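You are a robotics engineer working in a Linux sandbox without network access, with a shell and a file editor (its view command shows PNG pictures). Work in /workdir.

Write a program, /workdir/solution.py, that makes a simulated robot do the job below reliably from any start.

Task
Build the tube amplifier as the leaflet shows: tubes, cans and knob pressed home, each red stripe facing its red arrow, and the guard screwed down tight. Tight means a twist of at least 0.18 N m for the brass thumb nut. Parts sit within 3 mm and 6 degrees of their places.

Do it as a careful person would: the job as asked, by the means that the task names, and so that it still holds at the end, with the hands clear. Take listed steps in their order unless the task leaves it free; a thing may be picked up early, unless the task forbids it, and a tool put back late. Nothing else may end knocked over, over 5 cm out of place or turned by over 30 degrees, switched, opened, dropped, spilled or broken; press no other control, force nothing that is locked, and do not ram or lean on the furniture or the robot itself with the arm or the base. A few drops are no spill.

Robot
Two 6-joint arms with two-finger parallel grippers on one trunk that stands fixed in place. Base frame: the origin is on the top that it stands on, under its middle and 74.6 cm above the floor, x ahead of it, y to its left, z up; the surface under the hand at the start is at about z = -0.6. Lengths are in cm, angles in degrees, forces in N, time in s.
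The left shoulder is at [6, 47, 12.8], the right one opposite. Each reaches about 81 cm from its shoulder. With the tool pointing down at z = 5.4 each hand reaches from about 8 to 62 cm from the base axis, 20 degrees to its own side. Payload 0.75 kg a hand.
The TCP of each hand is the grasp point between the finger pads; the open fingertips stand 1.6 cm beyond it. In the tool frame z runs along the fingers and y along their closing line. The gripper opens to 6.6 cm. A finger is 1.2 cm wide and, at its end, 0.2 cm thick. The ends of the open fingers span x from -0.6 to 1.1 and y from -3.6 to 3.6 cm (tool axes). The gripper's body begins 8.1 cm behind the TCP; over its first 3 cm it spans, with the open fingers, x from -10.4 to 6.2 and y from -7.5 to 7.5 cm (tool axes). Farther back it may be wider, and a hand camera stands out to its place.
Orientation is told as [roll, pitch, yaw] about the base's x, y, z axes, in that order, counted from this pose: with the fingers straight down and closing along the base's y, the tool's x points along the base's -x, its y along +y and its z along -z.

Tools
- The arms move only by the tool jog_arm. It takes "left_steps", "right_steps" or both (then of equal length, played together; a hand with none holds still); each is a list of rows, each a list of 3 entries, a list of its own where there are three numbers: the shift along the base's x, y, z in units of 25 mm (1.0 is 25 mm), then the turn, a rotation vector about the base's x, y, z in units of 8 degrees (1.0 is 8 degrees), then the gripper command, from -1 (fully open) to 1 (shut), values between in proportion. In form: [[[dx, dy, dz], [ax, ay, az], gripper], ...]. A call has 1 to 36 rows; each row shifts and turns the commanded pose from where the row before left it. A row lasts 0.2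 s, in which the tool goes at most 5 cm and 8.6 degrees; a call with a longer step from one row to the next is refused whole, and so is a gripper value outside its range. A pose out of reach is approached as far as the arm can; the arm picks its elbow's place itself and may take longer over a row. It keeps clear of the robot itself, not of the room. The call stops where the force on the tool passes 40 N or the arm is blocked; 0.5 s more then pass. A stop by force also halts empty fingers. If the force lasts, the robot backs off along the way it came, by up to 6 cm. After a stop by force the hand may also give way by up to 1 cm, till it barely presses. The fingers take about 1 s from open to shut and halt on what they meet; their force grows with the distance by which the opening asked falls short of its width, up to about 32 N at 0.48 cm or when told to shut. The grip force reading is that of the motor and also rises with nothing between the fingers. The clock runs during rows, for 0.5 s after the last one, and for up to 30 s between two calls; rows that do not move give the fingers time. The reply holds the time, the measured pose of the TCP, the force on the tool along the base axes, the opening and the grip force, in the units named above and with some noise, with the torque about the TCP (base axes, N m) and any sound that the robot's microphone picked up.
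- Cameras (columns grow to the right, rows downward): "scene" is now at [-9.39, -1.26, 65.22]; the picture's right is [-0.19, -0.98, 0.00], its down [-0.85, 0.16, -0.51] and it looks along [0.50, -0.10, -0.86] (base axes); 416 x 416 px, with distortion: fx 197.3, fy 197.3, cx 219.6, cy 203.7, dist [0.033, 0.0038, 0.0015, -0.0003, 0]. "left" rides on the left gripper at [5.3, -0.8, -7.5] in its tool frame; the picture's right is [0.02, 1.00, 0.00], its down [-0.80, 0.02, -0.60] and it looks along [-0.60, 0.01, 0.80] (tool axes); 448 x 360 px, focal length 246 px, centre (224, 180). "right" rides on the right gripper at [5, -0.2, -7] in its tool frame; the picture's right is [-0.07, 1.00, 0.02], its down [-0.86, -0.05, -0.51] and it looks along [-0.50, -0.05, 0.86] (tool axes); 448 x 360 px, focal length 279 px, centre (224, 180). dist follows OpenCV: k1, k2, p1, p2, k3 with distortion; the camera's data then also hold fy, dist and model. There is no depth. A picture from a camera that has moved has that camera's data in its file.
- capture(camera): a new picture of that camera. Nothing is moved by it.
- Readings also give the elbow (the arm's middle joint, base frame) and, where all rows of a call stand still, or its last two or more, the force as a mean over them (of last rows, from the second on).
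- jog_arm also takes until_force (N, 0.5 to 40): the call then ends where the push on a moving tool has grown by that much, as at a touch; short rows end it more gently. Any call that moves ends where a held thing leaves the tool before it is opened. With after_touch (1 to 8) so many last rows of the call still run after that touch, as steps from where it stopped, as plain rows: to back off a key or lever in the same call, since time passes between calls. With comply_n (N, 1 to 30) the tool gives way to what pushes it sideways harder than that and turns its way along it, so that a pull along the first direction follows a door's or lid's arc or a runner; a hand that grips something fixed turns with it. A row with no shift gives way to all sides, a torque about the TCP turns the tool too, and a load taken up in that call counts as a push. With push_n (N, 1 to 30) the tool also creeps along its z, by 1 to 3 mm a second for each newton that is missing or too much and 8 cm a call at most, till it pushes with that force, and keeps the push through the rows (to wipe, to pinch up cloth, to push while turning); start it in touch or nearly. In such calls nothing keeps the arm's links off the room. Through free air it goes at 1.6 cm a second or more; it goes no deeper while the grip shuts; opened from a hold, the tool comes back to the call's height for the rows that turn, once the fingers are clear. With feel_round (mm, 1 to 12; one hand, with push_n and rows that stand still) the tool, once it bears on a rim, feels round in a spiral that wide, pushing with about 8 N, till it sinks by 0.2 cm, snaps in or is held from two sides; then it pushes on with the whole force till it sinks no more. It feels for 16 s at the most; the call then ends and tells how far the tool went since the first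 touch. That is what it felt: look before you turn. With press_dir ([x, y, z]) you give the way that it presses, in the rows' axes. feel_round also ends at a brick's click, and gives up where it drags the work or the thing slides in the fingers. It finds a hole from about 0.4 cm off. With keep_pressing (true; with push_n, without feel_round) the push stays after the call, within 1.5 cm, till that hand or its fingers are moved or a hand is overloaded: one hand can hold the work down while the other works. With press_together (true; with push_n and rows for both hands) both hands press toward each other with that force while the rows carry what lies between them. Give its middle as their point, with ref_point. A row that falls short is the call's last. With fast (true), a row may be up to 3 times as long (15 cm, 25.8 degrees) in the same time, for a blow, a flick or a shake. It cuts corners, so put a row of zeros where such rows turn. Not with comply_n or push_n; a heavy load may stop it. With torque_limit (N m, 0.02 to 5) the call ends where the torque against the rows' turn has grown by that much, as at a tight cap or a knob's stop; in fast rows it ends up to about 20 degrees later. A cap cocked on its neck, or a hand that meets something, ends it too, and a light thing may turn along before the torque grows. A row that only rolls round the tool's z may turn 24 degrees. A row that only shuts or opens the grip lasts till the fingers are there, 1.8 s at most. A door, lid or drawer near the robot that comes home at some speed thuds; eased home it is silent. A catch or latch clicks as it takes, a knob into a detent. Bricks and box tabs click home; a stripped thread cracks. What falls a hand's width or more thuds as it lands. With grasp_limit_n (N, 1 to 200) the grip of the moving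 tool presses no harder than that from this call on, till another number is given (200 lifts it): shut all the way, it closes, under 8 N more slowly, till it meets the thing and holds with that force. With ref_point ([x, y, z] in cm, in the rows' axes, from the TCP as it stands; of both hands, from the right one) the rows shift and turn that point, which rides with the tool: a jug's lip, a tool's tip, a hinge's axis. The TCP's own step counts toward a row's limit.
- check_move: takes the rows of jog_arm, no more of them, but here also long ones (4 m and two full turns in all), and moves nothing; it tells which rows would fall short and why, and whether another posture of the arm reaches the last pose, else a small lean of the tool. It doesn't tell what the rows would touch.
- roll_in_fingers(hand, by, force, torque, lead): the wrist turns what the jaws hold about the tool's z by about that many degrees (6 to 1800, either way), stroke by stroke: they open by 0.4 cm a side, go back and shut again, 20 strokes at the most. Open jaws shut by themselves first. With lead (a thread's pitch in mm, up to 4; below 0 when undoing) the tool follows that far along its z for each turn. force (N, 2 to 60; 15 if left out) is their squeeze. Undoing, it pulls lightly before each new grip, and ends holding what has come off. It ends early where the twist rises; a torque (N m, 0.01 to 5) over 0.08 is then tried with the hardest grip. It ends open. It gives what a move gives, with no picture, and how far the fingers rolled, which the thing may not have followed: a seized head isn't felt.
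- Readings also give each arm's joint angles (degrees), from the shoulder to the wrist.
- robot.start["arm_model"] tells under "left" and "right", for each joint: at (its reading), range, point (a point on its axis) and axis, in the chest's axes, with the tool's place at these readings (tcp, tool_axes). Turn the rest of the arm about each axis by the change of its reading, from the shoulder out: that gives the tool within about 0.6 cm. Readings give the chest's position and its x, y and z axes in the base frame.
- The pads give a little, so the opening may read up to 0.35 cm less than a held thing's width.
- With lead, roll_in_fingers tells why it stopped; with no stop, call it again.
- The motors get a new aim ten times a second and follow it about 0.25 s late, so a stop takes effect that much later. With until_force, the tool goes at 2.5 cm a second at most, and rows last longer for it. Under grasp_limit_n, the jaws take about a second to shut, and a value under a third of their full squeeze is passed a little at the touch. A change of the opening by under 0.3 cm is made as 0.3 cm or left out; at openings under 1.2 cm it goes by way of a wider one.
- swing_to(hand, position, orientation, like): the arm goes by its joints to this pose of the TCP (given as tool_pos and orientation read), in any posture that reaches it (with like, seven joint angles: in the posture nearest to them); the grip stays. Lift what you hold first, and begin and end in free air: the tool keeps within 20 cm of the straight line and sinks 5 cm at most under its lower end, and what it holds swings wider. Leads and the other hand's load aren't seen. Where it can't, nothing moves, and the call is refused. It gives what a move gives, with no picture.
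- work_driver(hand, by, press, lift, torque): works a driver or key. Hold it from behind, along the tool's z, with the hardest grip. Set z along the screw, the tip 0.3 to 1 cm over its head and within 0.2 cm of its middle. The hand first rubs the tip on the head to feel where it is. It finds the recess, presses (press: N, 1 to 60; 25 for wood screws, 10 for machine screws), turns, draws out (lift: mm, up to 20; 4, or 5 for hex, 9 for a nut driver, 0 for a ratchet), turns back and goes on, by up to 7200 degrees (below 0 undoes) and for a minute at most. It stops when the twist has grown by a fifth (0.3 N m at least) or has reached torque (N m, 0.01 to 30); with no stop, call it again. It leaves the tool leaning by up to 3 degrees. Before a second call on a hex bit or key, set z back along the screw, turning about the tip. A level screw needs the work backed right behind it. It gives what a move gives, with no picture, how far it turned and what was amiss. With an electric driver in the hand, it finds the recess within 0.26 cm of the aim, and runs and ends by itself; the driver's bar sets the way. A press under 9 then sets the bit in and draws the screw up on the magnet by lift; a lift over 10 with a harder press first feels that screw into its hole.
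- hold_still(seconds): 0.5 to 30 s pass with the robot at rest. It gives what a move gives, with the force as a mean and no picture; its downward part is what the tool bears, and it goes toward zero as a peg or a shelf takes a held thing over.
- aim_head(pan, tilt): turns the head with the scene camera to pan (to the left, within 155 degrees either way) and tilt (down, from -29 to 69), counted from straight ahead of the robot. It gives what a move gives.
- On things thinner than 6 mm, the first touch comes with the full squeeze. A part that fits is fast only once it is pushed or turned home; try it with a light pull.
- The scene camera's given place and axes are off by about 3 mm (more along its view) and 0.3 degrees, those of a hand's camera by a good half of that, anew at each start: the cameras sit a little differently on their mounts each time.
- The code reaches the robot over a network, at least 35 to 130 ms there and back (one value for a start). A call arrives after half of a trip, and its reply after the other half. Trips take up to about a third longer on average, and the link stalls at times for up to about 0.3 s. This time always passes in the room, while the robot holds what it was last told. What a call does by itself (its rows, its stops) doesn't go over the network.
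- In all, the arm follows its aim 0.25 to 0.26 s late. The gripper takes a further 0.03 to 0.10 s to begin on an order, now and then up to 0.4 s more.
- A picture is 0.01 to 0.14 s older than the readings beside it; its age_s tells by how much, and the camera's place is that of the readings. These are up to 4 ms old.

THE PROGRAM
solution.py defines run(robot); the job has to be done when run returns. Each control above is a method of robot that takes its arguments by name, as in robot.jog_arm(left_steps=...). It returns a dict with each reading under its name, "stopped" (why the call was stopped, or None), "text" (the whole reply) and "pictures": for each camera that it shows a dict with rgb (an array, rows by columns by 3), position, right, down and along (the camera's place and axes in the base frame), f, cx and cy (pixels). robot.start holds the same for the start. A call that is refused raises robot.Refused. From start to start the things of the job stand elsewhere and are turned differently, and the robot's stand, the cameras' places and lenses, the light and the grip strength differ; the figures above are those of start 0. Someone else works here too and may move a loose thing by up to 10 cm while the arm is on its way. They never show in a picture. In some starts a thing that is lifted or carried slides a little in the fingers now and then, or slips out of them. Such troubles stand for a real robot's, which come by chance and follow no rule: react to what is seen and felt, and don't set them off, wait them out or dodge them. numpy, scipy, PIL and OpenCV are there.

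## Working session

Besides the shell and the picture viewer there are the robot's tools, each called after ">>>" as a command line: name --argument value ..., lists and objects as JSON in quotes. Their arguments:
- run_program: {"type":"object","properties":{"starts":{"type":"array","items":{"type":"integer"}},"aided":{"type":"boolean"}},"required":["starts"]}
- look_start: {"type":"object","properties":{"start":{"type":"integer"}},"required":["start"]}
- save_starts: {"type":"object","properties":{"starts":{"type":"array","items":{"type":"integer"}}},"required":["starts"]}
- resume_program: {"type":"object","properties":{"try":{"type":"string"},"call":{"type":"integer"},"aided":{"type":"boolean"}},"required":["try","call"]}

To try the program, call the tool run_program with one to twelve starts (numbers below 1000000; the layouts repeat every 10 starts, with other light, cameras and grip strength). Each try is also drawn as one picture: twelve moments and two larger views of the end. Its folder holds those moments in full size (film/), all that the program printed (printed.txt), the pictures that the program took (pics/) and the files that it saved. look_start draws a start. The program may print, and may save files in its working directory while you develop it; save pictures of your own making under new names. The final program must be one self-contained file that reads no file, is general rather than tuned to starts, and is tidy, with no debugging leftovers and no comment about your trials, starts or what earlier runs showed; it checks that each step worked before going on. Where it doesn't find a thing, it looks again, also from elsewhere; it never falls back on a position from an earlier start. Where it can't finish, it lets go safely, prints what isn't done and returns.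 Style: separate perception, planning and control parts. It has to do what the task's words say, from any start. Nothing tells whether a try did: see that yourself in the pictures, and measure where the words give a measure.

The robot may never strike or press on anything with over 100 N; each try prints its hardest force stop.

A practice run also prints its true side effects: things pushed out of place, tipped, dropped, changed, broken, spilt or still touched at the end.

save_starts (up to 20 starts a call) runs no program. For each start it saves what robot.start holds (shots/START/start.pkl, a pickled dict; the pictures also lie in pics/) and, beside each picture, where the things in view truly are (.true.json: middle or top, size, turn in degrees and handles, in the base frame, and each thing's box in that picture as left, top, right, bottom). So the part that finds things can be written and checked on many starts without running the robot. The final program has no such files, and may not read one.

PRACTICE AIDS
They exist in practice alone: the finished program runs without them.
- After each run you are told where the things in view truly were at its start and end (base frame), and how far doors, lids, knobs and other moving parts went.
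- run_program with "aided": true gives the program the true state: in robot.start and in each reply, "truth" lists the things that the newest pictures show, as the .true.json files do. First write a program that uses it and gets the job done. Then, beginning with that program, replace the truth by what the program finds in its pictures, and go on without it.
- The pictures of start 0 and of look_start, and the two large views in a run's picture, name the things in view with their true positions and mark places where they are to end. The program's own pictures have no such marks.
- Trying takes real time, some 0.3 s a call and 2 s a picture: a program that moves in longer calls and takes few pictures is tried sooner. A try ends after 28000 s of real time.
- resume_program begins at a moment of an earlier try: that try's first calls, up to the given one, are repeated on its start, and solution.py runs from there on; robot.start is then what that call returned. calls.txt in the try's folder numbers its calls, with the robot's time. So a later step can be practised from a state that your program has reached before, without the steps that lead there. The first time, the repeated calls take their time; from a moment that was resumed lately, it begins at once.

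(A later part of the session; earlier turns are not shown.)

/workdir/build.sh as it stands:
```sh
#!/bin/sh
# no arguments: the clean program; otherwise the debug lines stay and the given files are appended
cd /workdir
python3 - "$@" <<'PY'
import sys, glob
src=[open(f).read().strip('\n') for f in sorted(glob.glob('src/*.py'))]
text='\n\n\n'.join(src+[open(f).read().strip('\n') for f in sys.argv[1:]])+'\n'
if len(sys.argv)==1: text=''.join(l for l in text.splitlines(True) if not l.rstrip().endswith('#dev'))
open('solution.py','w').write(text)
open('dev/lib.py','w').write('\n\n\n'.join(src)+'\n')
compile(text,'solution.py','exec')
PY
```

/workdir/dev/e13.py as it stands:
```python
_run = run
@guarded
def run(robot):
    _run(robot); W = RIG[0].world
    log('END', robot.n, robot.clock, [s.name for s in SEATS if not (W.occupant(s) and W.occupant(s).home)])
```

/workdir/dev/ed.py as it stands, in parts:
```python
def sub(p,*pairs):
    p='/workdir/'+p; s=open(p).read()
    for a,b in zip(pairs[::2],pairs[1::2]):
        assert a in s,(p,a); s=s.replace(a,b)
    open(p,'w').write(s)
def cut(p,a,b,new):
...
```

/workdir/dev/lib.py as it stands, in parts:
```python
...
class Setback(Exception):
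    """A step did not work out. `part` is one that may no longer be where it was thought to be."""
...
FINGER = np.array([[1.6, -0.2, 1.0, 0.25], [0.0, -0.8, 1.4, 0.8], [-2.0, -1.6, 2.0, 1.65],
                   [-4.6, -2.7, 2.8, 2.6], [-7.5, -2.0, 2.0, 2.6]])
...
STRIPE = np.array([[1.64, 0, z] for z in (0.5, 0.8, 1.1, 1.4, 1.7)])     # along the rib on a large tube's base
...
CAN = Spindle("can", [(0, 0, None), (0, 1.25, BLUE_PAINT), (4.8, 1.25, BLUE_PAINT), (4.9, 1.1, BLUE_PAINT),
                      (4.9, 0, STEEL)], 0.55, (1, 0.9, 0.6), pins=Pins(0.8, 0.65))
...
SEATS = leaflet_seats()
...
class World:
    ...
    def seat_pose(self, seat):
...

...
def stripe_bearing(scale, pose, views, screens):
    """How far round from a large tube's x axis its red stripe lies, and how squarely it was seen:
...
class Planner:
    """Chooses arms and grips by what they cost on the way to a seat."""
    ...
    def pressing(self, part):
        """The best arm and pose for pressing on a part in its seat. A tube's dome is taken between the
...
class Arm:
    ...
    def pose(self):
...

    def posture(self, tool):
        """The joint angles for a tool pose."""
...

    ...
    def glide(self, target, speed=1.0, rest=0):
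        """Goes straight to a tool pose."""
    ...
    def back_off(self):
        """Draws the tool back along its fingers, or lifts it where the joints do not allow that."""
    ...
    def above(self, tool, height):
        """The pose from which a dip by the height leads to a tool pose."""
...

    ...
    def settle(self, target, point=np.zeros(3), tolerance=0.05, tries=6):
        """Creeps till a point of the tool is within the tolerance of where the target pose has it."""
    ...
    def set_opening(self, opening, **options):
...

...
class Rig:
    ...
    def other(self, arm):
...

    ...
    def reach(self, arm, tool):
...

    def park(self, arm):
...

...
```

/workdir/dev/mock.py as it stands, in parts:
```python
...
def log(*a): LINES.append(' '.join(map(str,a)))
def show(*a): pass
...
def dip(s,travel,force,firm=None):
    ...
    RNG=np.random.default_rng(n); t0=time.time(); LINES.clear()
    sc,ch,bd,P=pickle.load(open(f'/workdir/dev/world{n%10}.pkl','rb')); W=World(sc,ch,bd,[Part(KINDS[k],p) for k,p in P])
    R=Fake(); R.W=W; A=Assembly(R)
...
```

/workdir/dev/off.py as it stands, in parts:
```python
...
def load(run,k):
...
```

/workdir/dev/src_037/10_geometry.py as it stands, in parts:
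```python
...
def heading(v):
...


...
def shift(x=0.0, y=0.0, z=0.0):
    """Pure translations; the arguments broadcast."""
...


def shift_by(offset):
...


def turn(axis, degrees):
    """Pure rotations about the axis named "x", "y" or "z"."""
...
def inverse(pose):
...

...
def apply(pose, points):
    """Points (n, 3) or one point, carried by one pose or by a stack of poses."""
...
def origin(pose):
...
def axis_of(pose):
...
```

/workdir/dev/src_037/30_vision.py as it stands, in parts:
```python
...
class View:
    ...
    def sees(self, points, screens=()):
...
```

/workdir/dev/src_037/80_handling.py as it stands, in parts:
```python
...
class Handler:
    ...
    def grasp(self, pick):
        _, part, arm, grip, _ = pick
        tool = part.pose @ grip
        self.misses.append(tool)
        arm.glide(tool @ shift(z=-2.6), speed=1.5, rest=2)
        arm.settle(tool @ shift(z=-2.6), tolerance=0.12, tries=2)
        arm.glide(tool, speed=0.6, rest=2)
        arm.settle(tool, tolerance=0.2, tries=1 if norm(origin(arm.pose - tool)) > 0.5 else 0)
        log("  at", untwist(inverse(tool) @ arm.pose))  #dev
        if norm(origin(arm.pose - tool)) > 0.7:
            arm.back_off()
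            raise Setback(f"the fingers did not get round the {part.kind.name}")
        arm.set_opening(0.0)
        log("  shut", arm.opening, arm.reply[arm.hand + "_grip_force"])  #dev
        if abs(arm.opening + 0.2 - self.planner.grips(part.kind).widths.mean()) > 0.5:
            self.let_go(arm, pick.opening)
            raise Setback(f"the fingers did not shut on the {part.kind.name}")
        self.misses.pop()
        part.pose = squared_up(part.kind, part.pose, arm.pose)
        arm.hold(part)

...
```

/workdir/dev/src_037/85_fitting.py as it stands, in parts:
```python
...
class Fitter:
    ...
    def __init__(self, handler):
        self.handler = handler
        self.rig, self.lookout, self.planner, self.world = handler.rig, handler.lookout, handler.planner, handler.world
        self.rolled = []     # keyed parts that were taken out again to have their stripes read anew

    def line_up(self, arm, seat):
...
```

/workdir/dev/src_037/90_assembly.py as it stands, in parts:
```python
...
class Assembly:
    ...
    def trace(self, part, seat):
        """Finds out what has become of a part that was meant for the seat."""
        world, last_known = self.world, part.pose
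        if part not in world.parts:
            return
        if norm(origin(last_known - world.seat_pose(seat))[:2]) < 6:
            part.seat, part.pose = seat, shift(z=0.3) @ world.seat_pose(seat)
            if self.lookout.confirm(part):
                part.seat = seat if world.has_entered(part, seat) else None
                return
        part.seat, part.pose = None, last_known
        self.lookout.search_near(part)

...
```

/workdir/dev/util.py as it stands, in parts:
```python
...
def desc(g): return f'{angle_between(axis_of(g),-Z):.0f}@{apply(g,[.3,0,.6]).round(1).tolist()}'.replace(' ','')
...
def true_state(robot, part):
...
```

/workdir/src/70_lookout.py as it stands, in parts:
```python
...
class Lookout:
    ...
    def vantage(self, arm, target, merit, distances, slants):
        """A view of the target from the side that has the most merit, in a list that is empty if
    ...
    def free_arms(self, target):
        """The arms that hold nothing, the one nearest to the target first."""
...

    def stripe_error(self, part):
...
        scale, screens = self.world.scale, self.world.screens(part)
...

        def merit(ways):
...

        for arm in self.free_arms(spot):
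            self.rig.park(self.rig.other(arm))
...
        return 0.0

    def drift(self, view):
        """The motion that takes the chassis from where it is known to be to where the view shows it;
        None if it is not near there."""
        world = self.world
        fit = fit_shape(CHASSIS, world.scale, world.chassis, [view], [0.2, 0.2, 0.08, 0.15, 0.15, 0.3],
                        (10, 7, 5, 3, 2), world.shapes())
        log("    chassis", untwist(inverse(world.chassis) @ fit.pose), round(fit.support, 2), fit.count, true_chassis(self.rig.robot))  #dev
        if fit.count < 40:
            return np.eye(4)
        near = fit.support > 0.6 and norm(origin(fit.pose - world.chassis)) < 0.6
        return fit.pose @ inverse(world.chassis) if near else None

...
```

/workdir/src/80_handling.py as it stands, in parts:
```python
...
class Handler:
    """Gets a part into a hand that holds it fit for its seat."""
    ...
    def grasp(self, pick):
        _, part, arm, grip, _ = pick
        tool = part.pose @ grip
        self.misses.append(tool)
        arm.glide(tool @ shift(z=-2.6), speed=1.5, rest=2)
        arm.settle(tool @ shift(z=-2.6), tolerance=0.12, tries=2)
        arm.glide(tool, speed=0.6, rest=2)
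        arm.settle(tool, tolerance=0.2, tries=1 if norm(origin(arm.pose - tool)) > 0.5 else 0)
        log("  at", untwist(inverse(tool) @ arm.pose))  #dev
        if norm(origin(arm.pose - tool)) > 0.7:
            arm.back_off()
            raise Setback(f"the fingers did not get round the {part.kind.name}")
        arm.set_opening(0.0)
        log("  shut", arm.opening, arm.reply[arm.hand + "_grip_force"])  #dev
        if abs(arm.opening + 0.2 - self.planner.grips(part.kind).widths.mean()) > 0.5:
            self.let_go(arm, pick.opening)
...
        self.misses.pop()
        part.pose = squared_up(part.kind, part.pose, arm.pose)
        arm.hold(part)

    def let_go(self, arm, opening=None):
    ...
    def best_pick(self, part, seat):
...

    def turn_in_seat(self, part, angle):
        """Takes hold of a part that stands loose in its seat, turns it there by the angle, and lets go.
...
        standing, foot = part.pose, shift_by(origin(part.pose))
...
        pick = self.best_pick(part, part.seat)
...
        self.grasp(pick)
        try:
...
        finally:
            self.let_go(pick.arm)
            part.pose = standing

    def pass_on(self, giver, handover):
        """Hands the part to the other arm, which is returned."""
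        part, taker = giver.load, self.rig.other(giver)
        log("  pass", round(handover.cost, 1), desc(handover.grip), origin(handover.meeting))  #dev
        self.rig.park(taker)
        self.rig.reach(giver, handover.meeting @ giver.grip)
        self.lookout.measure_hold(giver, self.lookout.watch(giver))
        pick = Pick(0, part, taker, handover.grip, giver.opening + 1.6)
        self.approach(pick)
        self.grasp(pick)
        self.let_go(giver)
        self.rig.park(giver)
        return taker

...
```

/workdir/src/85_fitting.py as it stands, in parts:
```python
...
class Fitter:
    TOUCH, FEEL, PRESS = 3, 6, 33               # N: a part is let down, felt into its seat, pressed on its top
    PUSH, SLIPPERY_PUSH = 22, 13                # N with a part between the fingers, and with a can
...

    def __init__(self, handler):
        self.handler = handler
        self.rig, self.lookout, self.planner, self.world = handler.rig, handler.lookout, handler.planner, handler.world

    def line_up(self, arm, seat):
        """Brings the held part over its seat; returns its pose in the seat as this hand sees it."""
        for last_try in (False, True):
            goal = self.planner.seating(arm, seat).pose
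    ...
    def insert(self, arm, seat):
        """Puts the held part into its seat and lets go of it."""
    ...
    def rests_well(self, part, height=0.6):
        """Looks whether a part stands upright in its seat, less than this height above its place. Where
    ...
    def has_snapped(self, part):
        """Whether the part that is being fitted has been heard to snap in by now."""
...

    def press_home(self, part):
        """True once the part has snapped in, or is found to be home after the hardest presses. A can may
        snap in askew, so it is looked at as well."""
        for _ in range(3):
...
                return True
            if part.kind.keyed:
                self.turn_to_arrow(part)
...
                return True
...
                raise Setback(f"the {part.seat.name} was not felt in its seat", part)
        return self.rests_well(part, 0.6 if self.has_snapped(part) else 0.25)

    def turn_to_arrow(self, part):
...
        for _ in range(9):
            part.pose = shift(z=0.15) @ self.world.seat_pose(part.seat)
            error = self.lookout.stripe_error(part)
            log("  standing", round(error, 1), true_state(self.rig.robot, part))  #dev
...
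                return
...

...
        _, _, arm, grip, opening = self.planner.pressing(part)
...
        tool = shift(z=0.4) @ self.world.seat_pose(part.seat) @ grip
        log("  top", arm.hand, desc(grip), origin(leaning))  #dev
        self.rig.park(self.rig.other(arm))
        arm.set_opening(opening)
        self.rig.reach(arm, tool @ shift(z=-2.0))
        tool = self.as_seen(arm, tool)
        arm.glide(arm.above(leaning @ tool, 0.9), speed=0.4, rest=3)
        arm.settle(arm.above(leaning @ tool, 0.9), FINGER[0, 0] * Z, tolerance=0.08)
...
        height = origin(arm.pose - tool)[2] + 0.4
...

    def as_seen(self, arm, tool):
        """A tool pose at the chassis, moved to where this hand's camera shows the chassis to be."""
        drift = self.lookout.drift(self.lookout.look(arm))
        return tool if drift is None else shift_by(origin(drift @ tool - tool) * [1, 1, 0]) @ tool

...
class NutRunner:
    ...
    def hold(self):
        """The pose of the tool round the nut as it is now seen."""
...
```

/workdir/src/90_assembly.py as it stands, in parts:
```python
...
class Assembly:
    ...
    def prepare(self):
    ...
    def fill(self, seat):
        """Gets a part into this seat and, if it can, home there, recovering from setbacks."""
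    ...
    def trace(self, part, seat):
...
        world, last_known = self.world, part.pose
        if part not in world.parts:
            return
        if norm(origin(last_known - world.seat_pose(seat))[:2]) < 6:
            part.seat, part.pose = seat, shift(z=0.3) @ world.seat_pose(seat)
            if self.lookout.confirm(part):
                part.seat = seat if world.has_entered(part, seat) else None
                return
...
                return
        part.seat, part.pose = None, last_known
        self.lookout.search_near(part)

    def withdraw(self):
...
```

```bash
cd /workdir; python3 - <<'E'
import sys; sys.path.insert(0,'/workdir/dev')
from ed import *
cut('src/85_fitting.py','    def press_home(self','    def as_seen(self','''    def press_home(self, part):
        """True once the part has snapped in, or is found to be home after the hardest presses. A can may
        snap in askew, so it is looked at as well."""
        for _ in range(3):
            if self.has_snapped(part) and part.kind is not CAN:
                return True
            if part.kind.keyed:
                self.turn_to_arrow(part)
            elif self.rests_well(part) and part.snapped:
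                return True
            if not self.press_top(part, self.PUSH if part.snapped else self.PRESS):
                raise Setback(f"the {part.seat.name} was not felt in its seat", part)
        return self.rests_well(part, 0.6 if self.has_snapped(part) else 0.25)

    def turn_to_arrow(self, part):
        """Turns a keyed part that stands loose in its seat till its stripe is seen to face the arrow."""
        for _ in range(9):
            part.pose = shift(z=0.15) @ self.world.seat_pose(part.seat)
            error = self.lookout.stripe_error(part)
            log("  standing", round(error, 1), true_state(self.rig.robot, part))  #dev
            if abs(error) < self.ASKEW:
                return
            self.handler.turn_in_seat(part, np.clip(-error, -60, 60))
        raise Setback(f"the stripe of the {part.seat.name} does not face its arrow", part)

    def press_top(self, part, force):
        """Presses on the middle of a part's top with the fingertips, and brings it upright under the load;
        a tube stands upright by itself. False if nothing is felt there."""
        _, _, arm, grip, opening = self.planner.pressing(part)
        axis = Z if part.kind.wires else axis_of(part.pose)
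        leaning = shift_by(self.world.scale * part.kind.length * axis * [1, 1, 0])
        tool = shift(z=0.4) @ self.world.seat_pose(part.seat) @ grip
        log("  top", arm.hand, desc(grip), origin(leaning))  #dev
        self.rig.park(self.rig.other(arm))
        arm.set_opening(opening)
        self.rig.reach(arm, tool @ shift(z=-2.0))
        tool = self.as_seen(arm, tool)
        arm.glide(arm.above(leaning @ tool, 0.9), speed=0.4, rest=3)
        arm.settle(arm.above(leaning @ tool, 0.9), FINGER[0, 0] * Z, tolerance=0.08)
        arm.dip(2.2, force, arm.posture(tool))
        height = origin(arm.pose - tool)[2] + 0.4
        part.pose = shift(z=height) @ self.world.seat_pose(part.seat)
        arm.back_off()
        log("  height", round(height, 2))  #dev
        log("  pressed", true_state(arm.robot, part))  #dev
        return height > -0.6

''')
sub('src/85_fitting.py','''    ASKEW, ASTRAY = 2.5, 30                     # degrees off its arrow at which a stripe is turned, or sought anew
''','''    ASKEW = 2.5                                 # degrees by which a stripe may be off its arrow
''','''        self.rolled = []     # keyed parts that were taken out again to have their stripes read anew
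''','')
cut('src/80_handling.py','    def turn_in_seat(self','    def pass_on(self','''    def turn_in_seat(self, part, angle):
        """Takes hold of a part that stands loose in its seat, turns it there by the angle, and lets go.
        The grip is chosen as for a part whose stripe is just that far from the arrow."""
        standing, foot = part.pose, shift_by(origin(part.pose))
        part.pose, part.oriented = standing @ turn("z", -angle), True
        pick = self.best_pick(part, part.seat)
        self.rig.reach(pick.arm, part.pose @ pick.grip @ Planner.BACK_OFF)
        self.grasp(pick)
        try:
            pick.arm.glide(foot @ turn("z", angle) @ inverse(foot) @ pick.arm.pose, speed=0.7, rest=3)
        finally:
            self.let_go(pick.arm)
            part.pose = standing

''')
sub('src/80_handling.py','''            raise Setback(f"the fingers did not shut on the {part.kind.name}")''','''            raise Setback(f"the fingers did not shut on the {part.kind.name}", part if part.seat else None)''')
cut('src/70_lookout.py','    def stripe_error(self','    def drift(self','''    def stripe_error(self, part):
        """Looks at the side of a standing part where its stripe is taken to be. Returns how far round from
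        there it is: half a turn if that side is blank, and nothing if no hand gets to see it."""
        scale, screens = self.world.scale, self.world.screens(part)
        spot, axes = apply(part.pose, scale * STRIPE.mean(0)), part.pose[:3, :3]

        def merit(ways):
            return 6 * np.minimum(ways @ axes[:, 0], 0.6) - 3 * np.abs(ways @ axes[:, 1])

        for arm in self.free_arms(spot):
            self.rig.park(self.rig.other(arm))
            for view in self.vantage(arm, spot, merit, (16, 20, 25), (10, 20, 30, 45)):
                show(view, part.kind, part.pose, "stripe"); log("    from", arm.hand, (view.eye - spot) @ axes)  #dev
                if abs(heading((view.eye - spot) @ axes)) < 55 and view.sees(spot[None], screens).all():
                    bearing, squareness = stripe_bearing(scale, part.pose, [view], screens)
                    return bearing if squareness else 180.0
        return 0.0

''')
sub('src/90_assembly.py','''        """Finds out what has become of a part that was meant for the seat."""''','''        """Finds out what has become of a part that was meant for the seat. Glass may not show there, so
        it is also felt for."""''','''                return
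        part.seat, part.pose = None, last_known
''','''                return
            if part.kind.wires and self.fitter.press_top(part, Fitter.TOUCH):
                return
        part.seat, part.pose = None, last_known
''')
E
cat > dev/e23.py <<'E'
_find = Handler.find_stripe
_errs = []
CAP[0] = 1250
def _wrong(self, arm):
    _find(self, arm); a = _errs[0]; log('INJECT', a)
    arm.load.pose = arm.load.pose @ turn('z', a); arm.hold(arm.load)
Handler.find_stripe = _wrong
_secure = Fitter.secure
_done = []
def _doubt(self, part):
    if part.seat is SEATS[2] and not _done:
        _done.append(1); raise Setback('test', part)
    return _secure(self, part)
Fitter.secure = _doubt
@guarded
def run(robot):
    A = Assembly(robot); A.prepare()
    k = int(abs(origin(A.world.chassis)[1])) % 2
    for seat, a in zip(SEATS[2:4], ((50, -130), (8, 170))[k]): _errs[:] = [a]; A.fill(seat)
    log('END', robot.n, robot.clock)
E
./build.sh && python3 dev/lint.py; grep -n "def sees" -A12 src/30_vision.py; grep -n "def heading" -A4 src/10_geometry.py; sed -n 1,200p dev/mock.py | cut -c1-200 | sed -n '20,75p'
```

```text
unused local skin 642 {'eye'}
3077 lines; over 120: 0 max 120
triple blanks []
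59:    def sees(self, points, screens=()):
60-        seen = sample(self.clear, self.pixels(points)) > 0
61-        for solid in (*self.screens, *screens):
62-            seen &= ~solid.hides(points, self.eye)
63-        return seen
64-
65-    @lru_cache(maxsize=12)
66-    def slopes(self, blur):
67-        """How the picture, smoothed by `blur` pixels, changes to the right and downward."""
68-        smooth = cv2.GaussianBlur(self.image, (0, 0), blur)
69-        return [cv2.Sobel(smooth, cv2.CV_32F, *order, scale=np.hypot(blur, 1) / 8) * self.clear[..., None]
70-                for order in ((1, 0), (0, 1))]
71-
26:def heading(v):
27-    return np.degrees(np.arctan2(v[..., 1], v[..., 0]))
28-
29-
30-def angle_between(a, b):
            r.update({h+'_joint angles':np.insert(q,2,0),h+'_tool_pos':origin(s.pose[h]).copy(),h+'_orientation':Rotation.from_matrix(s.pose[h][:3,:3]@np.diag([-1,1,-1])).as_euler('xyz',degrees=True),
        r.update(kw); return r
    def jog_arm(s,**kw):
        for h in HANDS:
            for d,a,g in kw.get(h+'_steps',[]):
                assert norm(np.array(d))<=2 and norm(np.array(a))<=1.075
                p=s.pose[h]; p[:3,3]+=2.5*np.array(d); p[:3,:3]=Rotation.from_rotvec(8*np.array(a),degrees=True).as_matrix()@p[:3,:3]; s.clock+=.2
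                near=[2*q.kind.solids()[0].half[1]*s.W.scale-.2 for q in s.W.parts if s.W.shape_of(q)[0].distance(apply(p,[.3,0,1.0]))<.45]
                if g!=s.g.get(h): s.open[h]=max([(1-g)*3.3]+near[:1]); s.g[h]=g
        s.clock=round(s.clock+.6,1)
        if 'torque_limit' in kw:
            s.turns+=1
            if s.turns%9==0: return s.reply(stopped='torque')
        return s.reply()
    def __getattr__(s,n): return lambda **k: s.reply()
Arm.aim=lambda s,q,sense:q-s.kinematics.offset
_dip,_roll=Arm.dip,Arm.roll
def dip(s,travel,force,firm=None):
    L=sys._getframe(1).f_locals
    h=_dip(s,travel-(.6 if L.get('hover')==.8 else 0 if 'hover' in L else 1.1 if 'narrow' in L else 1.2 if sys._getframe(1).f_code.co_name=='push_in' else .5),force,firm); s.snapped=force>30; return h
Arm.dip=dip; Arm.twist=lambda s:.7
recognise=lambda kind,scale,guess,*a,**k:Sight(1.0,kind,guess)
search_pose=lambda kind,scale,guess,*a:Fit(guess,None,1,100)
likeness=lambda *a:1.0
Lookout.drift=lambda s,v:np.eye(4)
def read_stripe(s,part,views):
    if not part.kind.keyed: return 0.0
    if not hasattr(part,'stripe'): part.stripe=RNG.uniform(-180,180)
    p=part.pose@turn('z',part.stripe); sq=max([unit((v.eye-origin(p))@p[:3,:2])[0] for v in views if v.sees(apply(p,STRIPE)).any()]+[0])
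    if sq>.2: part.pose,part.stripe,part.oriented=p,0,True
    return sq
Lookout.read_stripe=read_stripe
for n in map(int,sys.argv[1].split(',')):
    RNG=np.random.default_rng(n); t0=time.time(); LINES.clear()
    sc,ch,bd,P=pickle.load(open(f'/workdir/dev/world{n%10}.pkl','rb')); W=World(sc,ch,bd,[Part(KINDS[k],p) for k,p in P])
    R=Fake(); R.W=W; A=Assembly(R)
    def find_work(s): s.world=s.rig.world=W
    Lookout.find_work=find_work; Lookout.find_parts=lambda s:None
    out=f'{n}:'
    try:
        A.prepare(); A.ATTEMPTS=2
        for seat in SEATS:
            k=len(LINES)
            try: A.fill(seat)
            except Setback as e: A.withdraw()
            new=[l.split() for l in LINES[k:]]
            out+=' '+seat.name[:2]+''.join({'pick':'P'+l[1],'pass':'H','set':'D','hold':'.','SETBACK':'\n   !'+' '.join(l[3:])+'\n','screw':f'S{l[1:4]}'}.get(l[0],'') for l in new if len(l)>1)
        A.withdraw()
    except Exception: out+=traceback.format_exc()[-700:]
    sys.stdout.write(out+f' | {R.n} {R.clock:.0f} cpu {time.time()-t0:.0f}\n'); open(f'/tmp/mock/log{n}.txt','w').write('\n'.join(LINES))
```

```bash
cd /workdir; sed -i 's/^Lookout.read_stripe=read_stripe/Lookout.read_stripe=read_stripe\nstripe_bearing=lambda *a:(RNG.choice([0,0,7,-50,100]),1.0)/' dev/mock.py; ./build.sh dev/util.py dev/e13.py && (timeout 560 python3 dev/mock.py 0,1,8 & timeout 560 python3 dev/mock.py 3,6,9; wait) | cut -c1-400; ./build.sh dev/util.py dev/e23.py
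```

```text
3: caP4.7H.H... caP6.9H... laP4.3H.H...... laP5.1H.H...... smP5.4H.H... smP9.2H.H... knP0.4... piP0.8.. piP0.9.. guP0.5.. thP1.0..S['left', '270.0', '0'] thP1.2..S['left', '270.0', '0'] | 1110 1726 cpu 57
6: caP4.9H.H... caP5.2H.H... laP5.0H.H.......P0.3 laP7.6H.H........P0.4 smP5.6H.H... smP7.2H.H... knP0.4... piP0.8.. piP0.9.. guP2.2.. thP1.0..S['left', '270.0', '0'] thP1.6..S['left', '270.0', '5'] | 1172 1849 cpu 60
9: caP4.9H... caP3.8H... laP3.8H......P0.8 laP12.3H.......P0.5P0.5P0.5P0.5P0.5P0.5P0.5P0.5P0.5
   !the stripe of the large tube V3 does not face its arrow ['secure', 'press_home', 'turn_to_arrow']
P0.5 smP3.0H... smP3.0H... knP1.0... piP1.5.. piP0.8.. guP0.5.. thP3.1DP1.2..S['left', '270.0', '0'] thP1.1..S['right', '270.0', '0'] | 1237 1924 cpu 72
0: caP3.7H... caP4.0H... laP2.4H.......P0.4 laP2.4H...... smP2.7H... smP4.8H... knP2.5DP0.6... piP0.7.. piP1.2.. guP0.4.. thP1.0..S['right', '270.0', '0'] thP1.9..S['right', '105.0', '6'] | 1086 1707 cpu 59
1: caP5.1H.H... caP4.8H.H... laP4.4H.H.......P0.4P0.4 laP5.0H.H...... smP5.5H.H... smP8.6H.H... knP0.4... piP1.4.. piP0.9.. guP1.6.. thP4.2DP2.2..S['left', '50.0', '10'] thP3.1DP1.1..S['left', '270.0', '0'] | 1244 1976 cpu 85
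8: caP1.4.. caP7.4H... laP4.7H.....H.H...... laP4.6H.H......P0.5P0.5P0.5P0.5P0.5 smP5.5H... smP5.6H.H... knP2.1... piP0.8.. piP2.7H... guP3.4H... thP2.2..S['right', '50.0', '12'] thP3.0DP1.1..S['left', '270.0', '0'] | 1276 2025 cpu 81
```

>>> run_program --starts '[100,101,107,108,109]' --aided true

```text
start 100: the program ran to its end; ended at 1206 s after 612 calls; force stops 0; side effects: none; picture: runs/049_start100/film.png
truly, at the start (base frame, cm): amplifier chassis middle [41.1, -12.3, 8.8], turned 102.0 degrees; guard pillar middle [47.3, -33.2, 5.5], turned -23.0 degrees; guard pillar middle [49.8, -38.2, 5.5], turned 105.0 degrees; tube guard middle [28.2, -37.3, 2.0], turned 92.0 degrees; large vacuum tube middle [45.4, 13.1, 1.9], turned 160.0 degrees; large vacuum tube middle [41.4, 25.6, 1.9], turned -1.0 degrees; small vacuum tube middle [23.5, 0.7, 1.4], turned -48.0 degrees; small vacuum tube middle [18.9, 14.1, 0.4], turned 175.0 degrees; capacitor can middle [48.6, 7.9, 1.6], turned 26.0 degrees; capacitor can middle [24.8, -8.6, 1.6], turned 79.0 degrees; brass thumb nut middle [24.0, -43.5, 1.2], turned -147.0 degrees; brass thumb nut middle [20.5, -14.8, 0.2], turned -1.0 degrees; volume knob middle [15.7, 18.8, 0.3], turned 43.0 degrees; amplifier project board middle [38.1, -10.8, 0.9], turned -88.0 degrees; amplifier leaflet middle [66.6, 5.3, 12.3], turned -90.0 degrees
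truly, at the end (base frame, cm): amplifier chassis middle [41.1, -12.3, 8.8], turned 102.0 degrees; guard pillar middle [47.3, -33.2, 5.5], turned -23.0 degrees; guard pillar middle [49.8, -38.1, 5.5], turned 105.0 degrees; tube guard middle [28.2, -37.3, 2.0], turned 92.0 degrees; large vacuum tube middle [41.0, -9.5, 9.7], turned 105.0 degrees; large vacuum tube middle [42.2, -14.9, 9.7], turned 102.0 degrees; small vacuum tube middle [23.5, 0.7, 1.4], turned -48.0 degrees; small vacuum tube middle [18.9, 14.1, 0.4], turned 175.0 degrees; capacitor can middle [48.6, 7.9, 1.6], turned 26.0 degrees; capacitor can middle [24.8, -8.6, 1.6], turned 79.0 degrees; brass thumb nut middle [24.0, -43.5, 1.2], turned -147.0 degrees; brass thumb nut middle [20.5, -14.8, 0.2], turned -1.0 degrees; volume knob middle [15.7, 18.8, 0.3], turned 43.0 degrees; amplifier project board middle [38.1, -10.8, 0.9], turned -88.0 degrees; purple band t-shirt middle [30.9, 48.5, 3.8], its own corners (two of the hem, then the upper outer ends) [[17.9, 48.1, -0.1], [31.6, 51.0, -0.4], [21.1, 35.9, -0.5], [22.8, 54.6, -0.5]], the middle of its top edge [43.9, 46.1, -0.1], 13% lying open; amplifier leaflet middle [66.6, 5.3, 12.3], turned -90.0 degrees

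start 101: the program ran to its end; ended at 952 s after 498 calls; force stops 0; side effects: none; picture: runs/049_start101/film.png
truly, at the start (base frame, cm): amplifier chassis middle [37.2, 10.9, 9.0], turned 156.0 degrees; guard pillar middle [41.0, -14.2, 5.7], turned 109.0 degrees; guard pillar middle [45.6, -18.6, 5.7], turned -167.0 degrees; tube guard middle [23.6, -18.2, 2.2], turned 90.0 degrees; large vacuum tube middle [42.3, 25.3, 2.1], turned 79.0 degrees; large vacuum tube middle [40.3, 43.5, 2.1], turned -29.0 degrees; small vacuum tube middle [14.5, 30.4, 0.6], turned 51.0 degrees; small vacuum tube middle [23.8, 23.6, 1.6], turned -83.0 degrees; capacitor can middle [38.5, 36.8, 1.8], turned -142.0 degrees; capacitor can middle [15.6, 25.8, 0.7], turned 139.0 degrees; brass thumb nut middle [14.9, -22.4, 0.3], turned -30.0 degrees; brass thumb nut middle [31.4, -19.8, 1.3], turned -70.0 degrees; volume knob middle [13.3, 10.2, 0.4], turned 10.0 degrees; duster middle [28.4, -47.8, 1.0], its own corners [[22.7, -45.7, 0.7], [23.2, -53.9, -0.4], [36.5, -41.2, -0.4], [31.3, -34.0, -0.2]], 32% lying open; amplifier project board middle [34.6, 8.2, 1.0], turned -90.0 degrees
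truly, at the end (base frame, cm): amplifier chassis middle [37.2, 10.9, 9.0], turned 156.0 degrees; guard pillar middle [41.0, -14.2, 5.7], turned 109.0 degrees; guard pillar middle [45.6, -18.6, 5.7], turned -167.0 degrees; tube guard middle [23.6, -18.2, 2.2], turned 90.0 degrees; large vacuum tube middle [34.9, 12.5, 9.9], turned 157.0 degrees; large vacuum tube middle [40.0, 10.2, 9.9], turned 153.0 degrees; small vacuum tube middle [14.5, 30.4, 0.6], turned 51.0 degrees; small vacuum tube middle [23.8, 23.6, 1.6], turned -83.0 degrees; capacitor can middle [38.5, 36.8, 1.8], turned -142.0 degrees; capacitor can middle [15.6, 25.8, 0.7], turned 139.0 degrees; brass thumb nut middle [14.9, -22.4, 0.3], turned -30.0 degrees; brass thumb nut middle [31.4, -19.8, 1.3], turned -70.0 degrees; volume knob middle [13.3, 10.2, 0.4], turned 10.0 degrees; amplifier project board middle [34.6, 8.2, 1.0], turned -90.0 degrees; duster middle [28.4, -47.8, 1.0], its own corners [[22.7, -45.7, 0.7], [23.2, -53.9, -0.4], [36.5, -41.2, -0.4], [31.3, -34.0, -0.2]], 32% lying open; amplifier leaflet middle [63.9, 24.4, 13.5], turned -91.0 degrees

start 107: the program ran to its end; ended at 955 s after 504 calls; force stops 0; side effects: none; picture: runs/049_start107/film.png
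truly, at the start (base frame, cm): amplifier chassis middle [39.6, 7.5, 8.4], turned -88.0 degrees; guard pillar middle [46.5, -17.7, 5.3], turned -43.0 degrees; guard pillar middle [44.4, -21.4, 5.3], turned 165.0 degrees; tube guard middle [27.7, -18.6, 2.0], turned 91.0 degrees; large vacuum tube middle [44.7, 42.8, 1.8], turned -6.0 degrees; large vacuum tube middle [36.8, 31.6, 5.0], turned 45.0 degrees; small vacuum tube middle [12.0, 24.5, 0.5], turned 2.0 degrees; small vacuum tube middle [21.3, 5.5, 1.0], turned -142.0 degrees; capacitor can middle [44.2, 32.2, 1.6], turned -136.0 degrees; capacitor can middle [18.9, 9.8, 0.7], turned -129.0 degrees; brass thumb nut middle [18.4, -23.3, 0.3], turned 5.0 degrees; brass thumb nut middle [20.6, -5.0, 0.3], turned -40.0 degrees; volume knob middle [22.5, 41.9, 0.9], turned -41.0 degrees; amplifier project board middle [38.3, 5.6, 0.9], turned -91.0 degrees; purple band t-shirt middle [33.9, 65.1, 3.9], its own corners (two of the hem, then the upper outer ends) [[20.8, 65.3, 0.0], [34.7, 67.6, -0.3], [23.4, 53.0, -0.4], [26.0, 71.7, -0.4]], the middle of its top edge [46.6, 62.1, 0.0], 13% lying open; amplifier leaflet middle [68.2, 25.0, 12.7], turned -91.0 degrees
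truly, at the end (base frame, cm): amplifier chassis middle [39.6, 7.5, 8.4], turned -89.0 degrees; guard pillar middle [46.5, -17.7, 5.3], turned -43.0 degrees; guard pillar middle [44.4, -21.4, 5.3], turned 165.0 degrees; tube guard middle [27.7, -18.6, 2.0], turned 91.0 degrees; large vacuum tube middle [39.2, 4.8, 9.3], turned -88.0 degrees; large vacuum tube middle [39.0, 10.1, 9.3], turned -89.0 degrees; small vacuum tube middle [12.0, 24.5, 0.5], turned 2.0 degrees; small vacuum tube middle [21.2, 5.5, 1.0], turned -142.0 degrees; capacitor can middle [44.2, 32.2, 1.6], turned -136.0 degrees; capacitor can middle [18.9, 9.8, 0.7], turned -129.0 degrees; brass thumb nut middle [18.4, -23.3, 0.3], turned 5.0 degrees; brass thumb nut middle [20.6, -5.0, 0.3], turned -40.0 degrees; volume knob middle [22.4, 41.9, 0.9], turned -41.0 degrees; amplifier project board middle [38.3, 5.5, 0.9], turned -91.0 degrees; duster middle [31.6, -50.3, 1.0], its own corners [[25.8, -48.2, 0.7], [26.3, -56.4, -0.4], [39.7, -43.8, -0.4], [34.5, -36.6, -0.2]], 32% lying open; amplifier leaflet middle [68.2, 25.0, 12.7], turned -91.0 degrees

start 108: the program ran to its end; ended at 937 s after 488 calls; force stops 0; side effects: none; picture: runs/049_start108/film.png
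truly, at the start (base frame, cm): amplifier chassis middle [42.5, 6.3, 8.8], turned 104.0 degrees; guard pillar middle [48.2, -17.3, 5.6], turned -92.0 degrees; guard pillar middle [46.4, -23.6, 5.6], turned 92.0 degrees; tube guard middle [28.3, -23.7, 2.2], turned 93.0 degrees; large vacuum tube middle [40.4, 28.4, 2.1], turned 159.0 degrees; large vacuum tube middle [42.6, 36.8, 2.1], turned 171.0 degrees; small vacuum tube middle [23.8, 16.1, 1.6], turned -112.0 degrees; small vacuum tube middle [19.1, 20.6, 1.1], turned -32.0 degrees; capacitor can middle [34.7, 22.7, 3.8], turned -25.0 degrees; capacitor can middle [17.2, 34.5, 0.8], turned -110.0 degrees; brass thumb nut middle [39.9, -18.0, 1.3], turned 167.0 degrees; brass thumb nut middle [33.2, -33.5, 1.3], turned 33.0 degrees; volume knob middle [15.4, 25.6, 0.5], turned -108.0 degrees; duster middle [34.3, -53.7, 1.1], its own corners [[28.4, -51.9, 0.8], [29.4, -60.0, -0.3], [42.0, -46.8, -0.3], [36.4, -39.8, -0.2]], 32% lying open; amplifier project board middle [37.7, 2.5, 1.1], turned -87.0 degrees; amplifier leaflet middle [66.6, 17.4, 12.7], turned -89.0 degrees
truly, at the end (base frame, cm): amplifier chassis middle [42.5, 6.3, 8.8], turned 104.0 degrees; guard pillar middle [48.2, -17.3, 5.6], turned -92.0 degrees; guard pillar middle [46.4, -23.6, 5.6], turned 92.0 degrees; tube guard middle [28.2, -23.7, 2.2], turned 93.0 degrees; large vacuum tube middle [42.3, 9.1, 9.7], turned 104.0 degrees; large vacuum tube middle [43.6, 3.8, 9.7], turned 102.0 degrees; small vacuum tube middle [23.8, 16.1, 1.6], turned -112.0 degrees; small vacuum tube middle [19.0, 20.6, 1.1], turned -33.0 degrees; capacitor can middle [34.7, 22.7, 3.8], turned -25.0 degrees; capacitor can middle [17.2, 34.5, 0.8],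 turned -110.0 degrees; brass thumb nut middle [39.9, -18.0, 1.3], turned 167.0 degrees; brass thumb nut middle [33.2, -33.5, 1.3], turned 33.0 degrees; volume knob middle [15.4, 25.6, 0.5], turned -108.0 degrees; amplifier project board middle [37.7, 2.5, 1.1], turned -87.0 degrees; amplifier leaflet middle [66.6, 17.4, 12.7], turned -89.0 degrees; duster middle [34.3, -53.7, 1.1], its own corners [[28.4, -51.9, 0.8], [29.4, -60.0, -0.3], [42.0, -46.8, -0.3], [36.4, -39.8, -0.2]], 32% lying open

start 109: the program ran to its end; ended at 950 s after 492 calls; force stops 0; side effects: none; picture: runs/049_start109/film.png
truly, at the start (base frame, cm): amplifier chassis middle [39.0, -3.4, 8.7], turned -91.0 degrees; guard pillar middle [44.2, -22.4, 5.6], turned 106.0 degrees; guard pillar middle [39.4, -28.9, 5.6], turned 22.0 degrees; tube guard middle [23.5, -26.3, 2.4], turned 62.0 degrees; large vacuum tube middle [36.9, 11.3, 2.2], turned -99.0 degrees; large vacuum tube middle [39.5, 25.4, 2.2], turned 173.0 degrees; small vacuum tube middle [22.9, 7.2, 1.8], turned -15.0 degrees; small vacuum tube middle [17.0, 6.5, 0.9], turned -78.0 degrees; capacitor can middle [43.3, 16.7, 2.0], turned 149.0 degrees; capacitor can middle [18.5, 24.7, 1.1], turned -165.0 degrees; brass thumb nut middle [27.4, -32.4, 1.6], turned 9.0 degrees; brass thumb nut middle [12.8, -29.9, 0.6], turned 105.0 degrees; volume knob middle [16.5, 15.3, 0.7], turned -159.0 degrees; amplifier project board middle [35.1, -2.0, 1.3], turned -93.0 degrees; amplifier leaflet middle [63.9, 13.3, 12.6], turned -95.0 degrees
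truly, at the end (base frame, cm): amplifier chassis middle [39.1, -3.3, 8.7], turned -91.0 degrees; guard pillar middle [44.2, -22.4, 5.6], turned 106.0 degrees; guard pillar middle [39.4, -28.9, 5.6], turned 22.0 degrees; tube guard middle [23.5, -26.3, 2.4], turned 62.0 degrees; large vacuum tube middle [38.6, -5.9, 9.6], turned -90.0 degrees; large vacuum tube middle [38.6, -0.7, 9.6], turned -92.0 degrees; small vacuum tube middle [22.9, 7.2, 1.8], turned -15.0 degrees; small vacuum tube middle [17.0, 6.5, 0.9], turned -78.0 degrees; capacitor can middle [43.4, 16.7, 2.0], turned 149.0 degrees; capacitor can middle [18.5, 24.7, 1.1], turned -165.0 degrees; brass thumb nut middle [27.4, -32.4, 1.6], turned 9.0 degrees; brass thumb nut middle [12.8, -29.9, 0.6], turned 105.0 degrees; volume knob middle [16.5, 15.3, 0.7], turned -159.0 degrees; amplifier project board middle [35.1, -2.0, 1.3], turned -93.0 degrees; purple band t-shirt middle [31.8, 56.8, 4.2], its own corners (two of the hem, then the upper outer ends) [[18.8, 57.4, 0.3], [32.7, 59.2, 0.1], [21.0, 45.0, 0.0], [24.2, 63.6, 0.0]], the middle of its top edge [44.5, 53.3, 0.4], 13% lying open; amplifier leaflet middle [63.9, 13.3, 12.6], turned -95.0 degrees
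```

```bash
cd /workdir; ./build.sh; python3 dev/tz.py 049; grep -A14 "SETBACK.*test" runs/049_*/log.txt | grep "confirm\|height" | cut -c1-120
```

```text
100 V2 INJE 50 | felt z0.3 y-50 | SETB 192 15 the large tube V2 stands on the rim of its seat ['insert', 'pus | INJE 50 | felt z0.3 y-50 | SETB 271 28 the large tube V2 stands on the rim of its seat ['insert', 'pus | INJE 50 | felt z0.3 y-50 | push z0.5 y-50 | SETB 368 42 test ['_doubt'] | pres z0.2 y-51 | from r[8,-2,14] | stan -48.7 z0.2 y-51 | from r[8,-2,14] | stan -4.0 z0.2 y-4 | from r[8,-2,14] | stan -0.2 z0.2 y0 | SNAP | pres z-0. y0
100 V3 INJE -130 | felt z0.3 y130 | push z0.3 y130 | from r[9,-5,17] | stan 180.0 z0.2 y142 | from r[8,-5,17] | stan 180.0 z0.2 y81 | from r[9,-5,18] | stan 19.2 z0.2 y22 | from r[7,-1,19] | stan 1.2 z0.2 y3 | SNAP | pres z-0. y3
101 V2 INJE 50 | felt z0.2 y-51 | push z0.2 y-51 | SETB 223 20 test ['_doubt'] | pres z0.2 y-50 | from l[11,-1,11] | stan -47.0 z0.2 y-50 | from l[11,-1,12] | stan -2.2 z0.2 y-3 | SNAP | pres z-0. y-3
101 V3 SETB 302 27 the large tube has slipped from the left hand ['bring', 'pass_o | INJE -130 | felt z0.3 y128 | push z0.3 y128 | from l[11,-1,12] | stan 180.0 z0.2 y128 | from l[11,-1,12] | stan 180.0 z0.2 y68 | from l[11,-1,11] | stan 6.5 z0.2 y6 | from l[11,-1,12] | stan 1.1 z0.2 y1 | SNAP | pres z-0. y1
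107 V2 INJE 8 | felt z0.1 y-10 | push z0.1 y-10 | SETB 192 14 test ['_doubt'] | pres z0.1 y-8 | from l[11,0,11] | stan -7.1 z0.1 y-8 | from l[11,0,12] | stan 0.5 z0.1 y-1 | SNAP | pres z0. y0
107 V3 INJE 170 | INJE 170 | felt z0.1 y-170 | push z0.1 y-170 | from l[11,0,11] | stan 180.0 z0.1 y-169 | from l[11,0,11] | stan 180.0 z0.1 y132 | from l[11,0,11] | stan 180.0 z0.1 y66 | from l[11,0,11] | stan 10.4 z0.1 y10 | from l[11,0,11] | stan 0.7 z0.1 y1 | SNAP | pres z0. y1
108 V2 INJE 8 | felt z0.2 y-7 | push z0.2 y-7 | SETB 198 17 test ['_doubt'] | pres z0.1 y-6 | from l[10,5,11] | stan -5.0 z0.1 y-6 | from l[10,5,11] | stan 9.2 z0.1 y9 | from l[10,5,12] | stan -1.4 z0.1 y-2 | SNAP | pres z-0. y-2
108 V3 INJE 170 | felt z0.3 y-170 | push z0.5 y-170 | from l[10,5,11] | stan 180.0 z0.1 y-168 | from l[10,5,12] | stan 180.0 z0.1 y132 | from l[10,5,12] | stan 70.6 z0.1 y72 | from l[10,5,12] | stan 12.9 z0.1 y13 | from l[10,5,11] | stan 0.8 z0.1 y0 | SNAP | pres z-0. y0
109 V2 INJE 8 | INJE 8 | felt z0.3 y-5 | push z0.3 y-5 | SETB 264 31 test ['_doubt'] | from r[11,0,11] | stan -4.1 z0.2 y-5 | from r[11,0,11] | stan -0.4 z0.2 y-1 | SNAP | pres z0.1 y-1
109 V3 INJE 170 | felt z0.2 y-169 | push z0.2 y-169 | from r[11,0,11] | stan 180.0 z0.2 y-169 | from r[11,0,11] | stan 180.0 z0.2 y132 | from r[11,0,11] | stan 180.0 z0.2 y72 | from r[11,0,11] | stan 13.4 z0.2 y14 | from r[11,0,11] | stan 0.8 z0.2 y1 | SNAP | pres z0.1 y1
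runs/049_start100/log.txt-  confirm 0.12 [-0.23 -0.27  0.25] 10
runs/049_start100/log.txt-  height 0.31
runs/049_start101/log.txt-  confirm 0.0 [ 0.1  -1.28 -0.27] 18
runs/049_start101/log.txt-  height 0.32
runs/049_start107/log.txt-  confirm 0.1 [-0.36 -0.49  0.45] 15
runs/049_start107/log.txt-  height 0.34
runs/049_start108/log.txt-  confirm 0.08 [-0.1   0.13  0.01] 8
runs/049_start108/log.txt-  height 0.33
runs/049_start109/log.txt-  confirm 0.2 [-0.28  0.07 -0.04] 9
```

```bash
cd /workdir; grep -B7 "stands on the rim" runs/049_start100/log.txt | grep -v " dip" | cut -c1-190; echo; for f in runs/04[789]_*/log.txt; do grep -B3 "  pushed" $f | grep "hold" | awk -v f=${f:5:3}_${f:14:3} '{print f, $0}' | sed 's/  */ /g' | cut -c1-140; done
```

```text
  hover T[-0.5  0.   1.6] t1 y-50
  rim [-0.65 -0.08  0.9 ] T[-0.6 -0.1  0.9] t1 y-50
  hover T[0.1 0.  1.4] t1 y-50
  felt True [-0.04 -0.05  0.24] T[0.1 0.  0.3] t1 y-50
    hold 44 [ 0.14  0.03 -0.27  0.53 -5.17 -0.  ] 0.0 0.28 0.0 0.7 2 err [ 0.1  0.   0.  -0.3] [ 0.1  0.1 -0.3  3.9]
SETBACK 192 15 the large tube V2 stands on the rim of its seat ['insert', 'push_in']
--
  hover T[-0.5  0.   1.6] t1 y-50
  rim [-0.56  0.02  0.92] T[-0.5  0.   0.9] t1 y-50
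  hover T[0.1 0.  1.5] t1 y-50
  felt True [-0.05 -0.07  0.3 ] T[0.1 0.  0.3] t1 y-50
    hold 58 [ 0.22  0.02 -0.45  0.51 -5.72  0.  ] 0.02 0.22 0.0 0.74 2 err [0.1 0.1 0.  0. ] [ 0.1  0.1 -0.4  4. ]
SETBACK 271 28 the large tube V2 stands on the rim of its seat ['insert', 'push_in']

047_100 hold 46 [-0.11 -0.03 0.1 0.36 -0.36 0.01] 0.33 0.17 0.04 0.71 2 err [-0. 0. 0.1 -0.5] [-0.1 0. 0.2 -0.7]
047_101 hold 80 [ 0.16 -0.02 0.04 -0.16 -4.92 -0.02] 0.0 0.27 0.0 0.75 2 err [-0. -0.1 -0. 0.6] [-0.1 -0.1 0. 5.1]
047_102 hold 80 [-0.21 -0.01 0.17 0.32 1.8 -0.09] 0.57 0.27 0.57 0.29 2 err [-0.1 -0.1 0.2 -2.2] [-0.2 -0.1 0.3 -1.1]
047_103 hold 50 [-0.06 0.01 -0.01 0.05 0.62 -0. ] 0.17 0.4 0.22 0.47 2 err [-0.2 -0.1 -0.1 0. ] [-0.2 -0.1 -0.2 0.6]
047_103 hold 77 [-0.3 -0.01 -0.45 0.11 7.97 -0.02] 0.3 0.23 0.71 0.52 2 err [-0.2 0. 0.3 0.1] [-0.2 0. -0.2 6.2]
047_104 hold 49 [-0.05 -0.01 0.09 -0.12 0.29 -0.02] 0.31 0.98 0.57 0.47 2 err [ 0.1 0. -0.4 4. ] [ 0. 0. -0.3 3.7]
047_104 hold 76 [-0.01 -0.01 -0.07 -0.13 0.57 -0. ] 0.59 0.28 0.58 0.67 2 err [ 0. 0.1 -0.1 0.1] [ 0. 0. -0.2 -0.5]
047_105 hold 48 [ 0.05 0. -0.02 -0.11 0.6 -0. ] 0.14 0.41 0.12 0.7 2 err [-0.1 -0.1 0.2 0.5] [-0. -0.1 0.1 0.6]
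047_105 hold 76 [ 0.27 -0. -0.33 -0.02 -3.49 -0.01] 0.12 0.26 0.19 0.62 2 err [-0.1 -0.1 0.1 -0.2] [ 0. -0.1 -0.2 2.7]
047_106 hold 51 [-0.06 0. -0.05 0.07 0.94 0. ] 0.59 0.48 0.61 0.47 2 err [-0.1 -0. 0.1 0.4] [-0.1 0. 0. -0.5]
047_107 hold 43 [-0. 0. -0. 0.08 -0.17 -0. ] 0.62 0.23 0.56 0.49 2 err [ 0. 0. -0.1 0.1] [-0. 0. -0.1 0. ]
047_107 hold 69 [ 0.02 -0. -0.01 0.02 0.38 -0.01] 0.39 0.19 0.35 0.41 2 err [ 0. 0.1 0.2 -0.9] [ 0.1 0.1 0.2 -0.5]
047_108 hold 49 [-0.03 0. 0.06 0.09 0.91 -0.03] 0.21 0.69 0.26 0.7 2 err [-0. 0. -0.1 0.5] [-0. 0. -0.1 -0.4]
047_108 hold 78 [-0.02 -0. 0.02 0.07 0.63 0. ] 0.29 0.26 0.0 0.78 2 err [-0.1 0. -0. 0.2] [-0.1 0. 0. 0.8]
047_109 hold 63 [-0.12 -0.01 0.13 -0.08 -0.55 0. ] 1.11 0.47 1.17 0.46 2 err [ 0. 0.1 0.1 -0.8] [-0.1 0. 0.2 -0.4]
047_109 hold 89 [-0.37 0.01 0.51 -0.03 6.4 0. ] 0.0 0.18 0.0 0.5 2 err [-0.1 -0.1 0.2 0.7] [-0.3 -0.1 0.7 5.9]
048_100 hold 44 [ 0.2 0.01 -0.35 0.44 -5.54 0.05] 0.15 0.09 0.12 0.6 2 err [0. 0.1 0. 0.1] [ 0. 0.1 -0.3 4.1]
048_100 hold 102 [ 0. 0. 0. 0. -0. 0.] 0.0 0.0 0.0 0.08 2 err [ -1.5 -0. 1. -63.1] [ -1.5 -0. 1. -63.1]
048_101 hold 50 [ 0.05 -0.01 0.15 0.06 -2.61 0. ] 0.0 0.26 0.05 0.41 2 err [-0.1 -0. -0.2 0.7] [-0.1 -0. -0.1 2.1]
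048_101 hold 99 [-0.13 0.01 -0.08 0.22 -0.18 0. ] 0.14 0.41 0.0 0.86 2 err [-0.1 -0. -0. 0.3] [-0.2 -0. -0.1 0.1]
048_101 hold 158 [-0.47 0.03 0.89 0.17 4.75 -0.04] 0.0 0.2 0.0 0.62 2 err [-0. 0. -0.4 0.7] [-0.3 0.1 0.5 5. ]
048_107 hold 50 [ 0.03 -0.05 0.18 0.41 -0.47 -0.11] 0.38 0.21 0.39 0.22 2 err [ 0.1 0.1 -0.1 -0. ] [ 0.1 0.1 0.1 -0.2]
048_107 hold 100 [-0.15 0.02 0.07 0.04 0.41 0.01] 0.67 0.24 0.72 0.2 2 err [ 0.1 0. -0.1 0.4] [ 0. 0.1 -0. 0.1]
048_109 hold 61 [-0.06 0.01 0.3 -0. -2.11 -0. ] 0.9 0.18 0.81 0.18 2 err [ 0.1 -0. -0.2 0.5] [-0. -0. 0.1 1.7]
048_109 hold 85 [-0.1 -0. -0.07 0.08 -0.71 -0. ] 0.0 0.72 0.0 0.92 2 err [-0.1 0. -0.2 -0.1] [-0.2 0. -0.2 0.3]
049_100 hold 73 [ 0.03 0. 0.08 -0.11 -1.42 -0. ] 0.08 0.52 0.07 0.67 2 err [ 0. -0. -0.1 -0.4] [ 0. 0. -0. 0.8]
049_100 hold 102 [-0.01 -0.01 -0.05 0.06 0.29 -0. ] 0.0 0.47 0.0 0.62 2 err [-0.3 0. -0.1 -6.7] [-0.3 0. -0.1 -6.8]
049_101 hold 49 [-0.09 -0.01 0.04 -0.27 1.19 0.01] 0.0 0.57 0.0 0.67 2 err [ 0. -0.1 -0. 0.7] [-0. -0.1 0. 1.9]
049_101 hold 84 [-0.05 0.01 0.03 -0.16 -1.83 -0. ] 0.07 0.37 0.1 0.37 2 err [ 0.1 0. -0.1 0.7] [ 0. 0. -0.1 2.6]
049_107 hold 44 [-0.04 0.01 0.04 0.13 0.57 0. ] 0.67 0.26 0.73 0.47 2 err [ 0. 0. -0.1 0. ] [ 0. 0. -0.1 0.5]
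049_107 hold 81 [-0.25 -0.01 0.2 0.26 -0.14 -0.07] 0.36 0.32 0.43 0.27 2 err [-0. -0.1 -0.1 -0.2] [-0.3 -0.1 0.1 -0.1]
049_108 hold 45 [ 0.02 0.03 0.11 -0.12 -1.63 0.07] 0.26 0.31 0.56 0.19 2 err [ 0.2 -0.1 0.1 -0.9] [ 0.2 -0. 0.2 -1.4]
049_108 hold 78 [-0.1 0.01 -0.07 -0.11 0.38 -0. ] 0.0 0.64 0.0 0.76 2 err [ 0.1 -0. -0. -0.6] [ 0. -0. -0.1 -0.8]
049_109 hold 57 [-0.08 -0. 0.07 0.06 -1.05 -0.01] 0.83 0.29 0.83 0.29 2 err [ 0.1 -0.1 0. -0.5] [-0.1 -0.1 0.1 -0.3]
049_109 hold 79 [-0.02 0.02 0.27 0. -0.49 0.01] 0.62 0.63 0.62 0.63 2 err [ 0. -0. -0.4 -0.1] [ 0. -0. -0.1 0.4]
```

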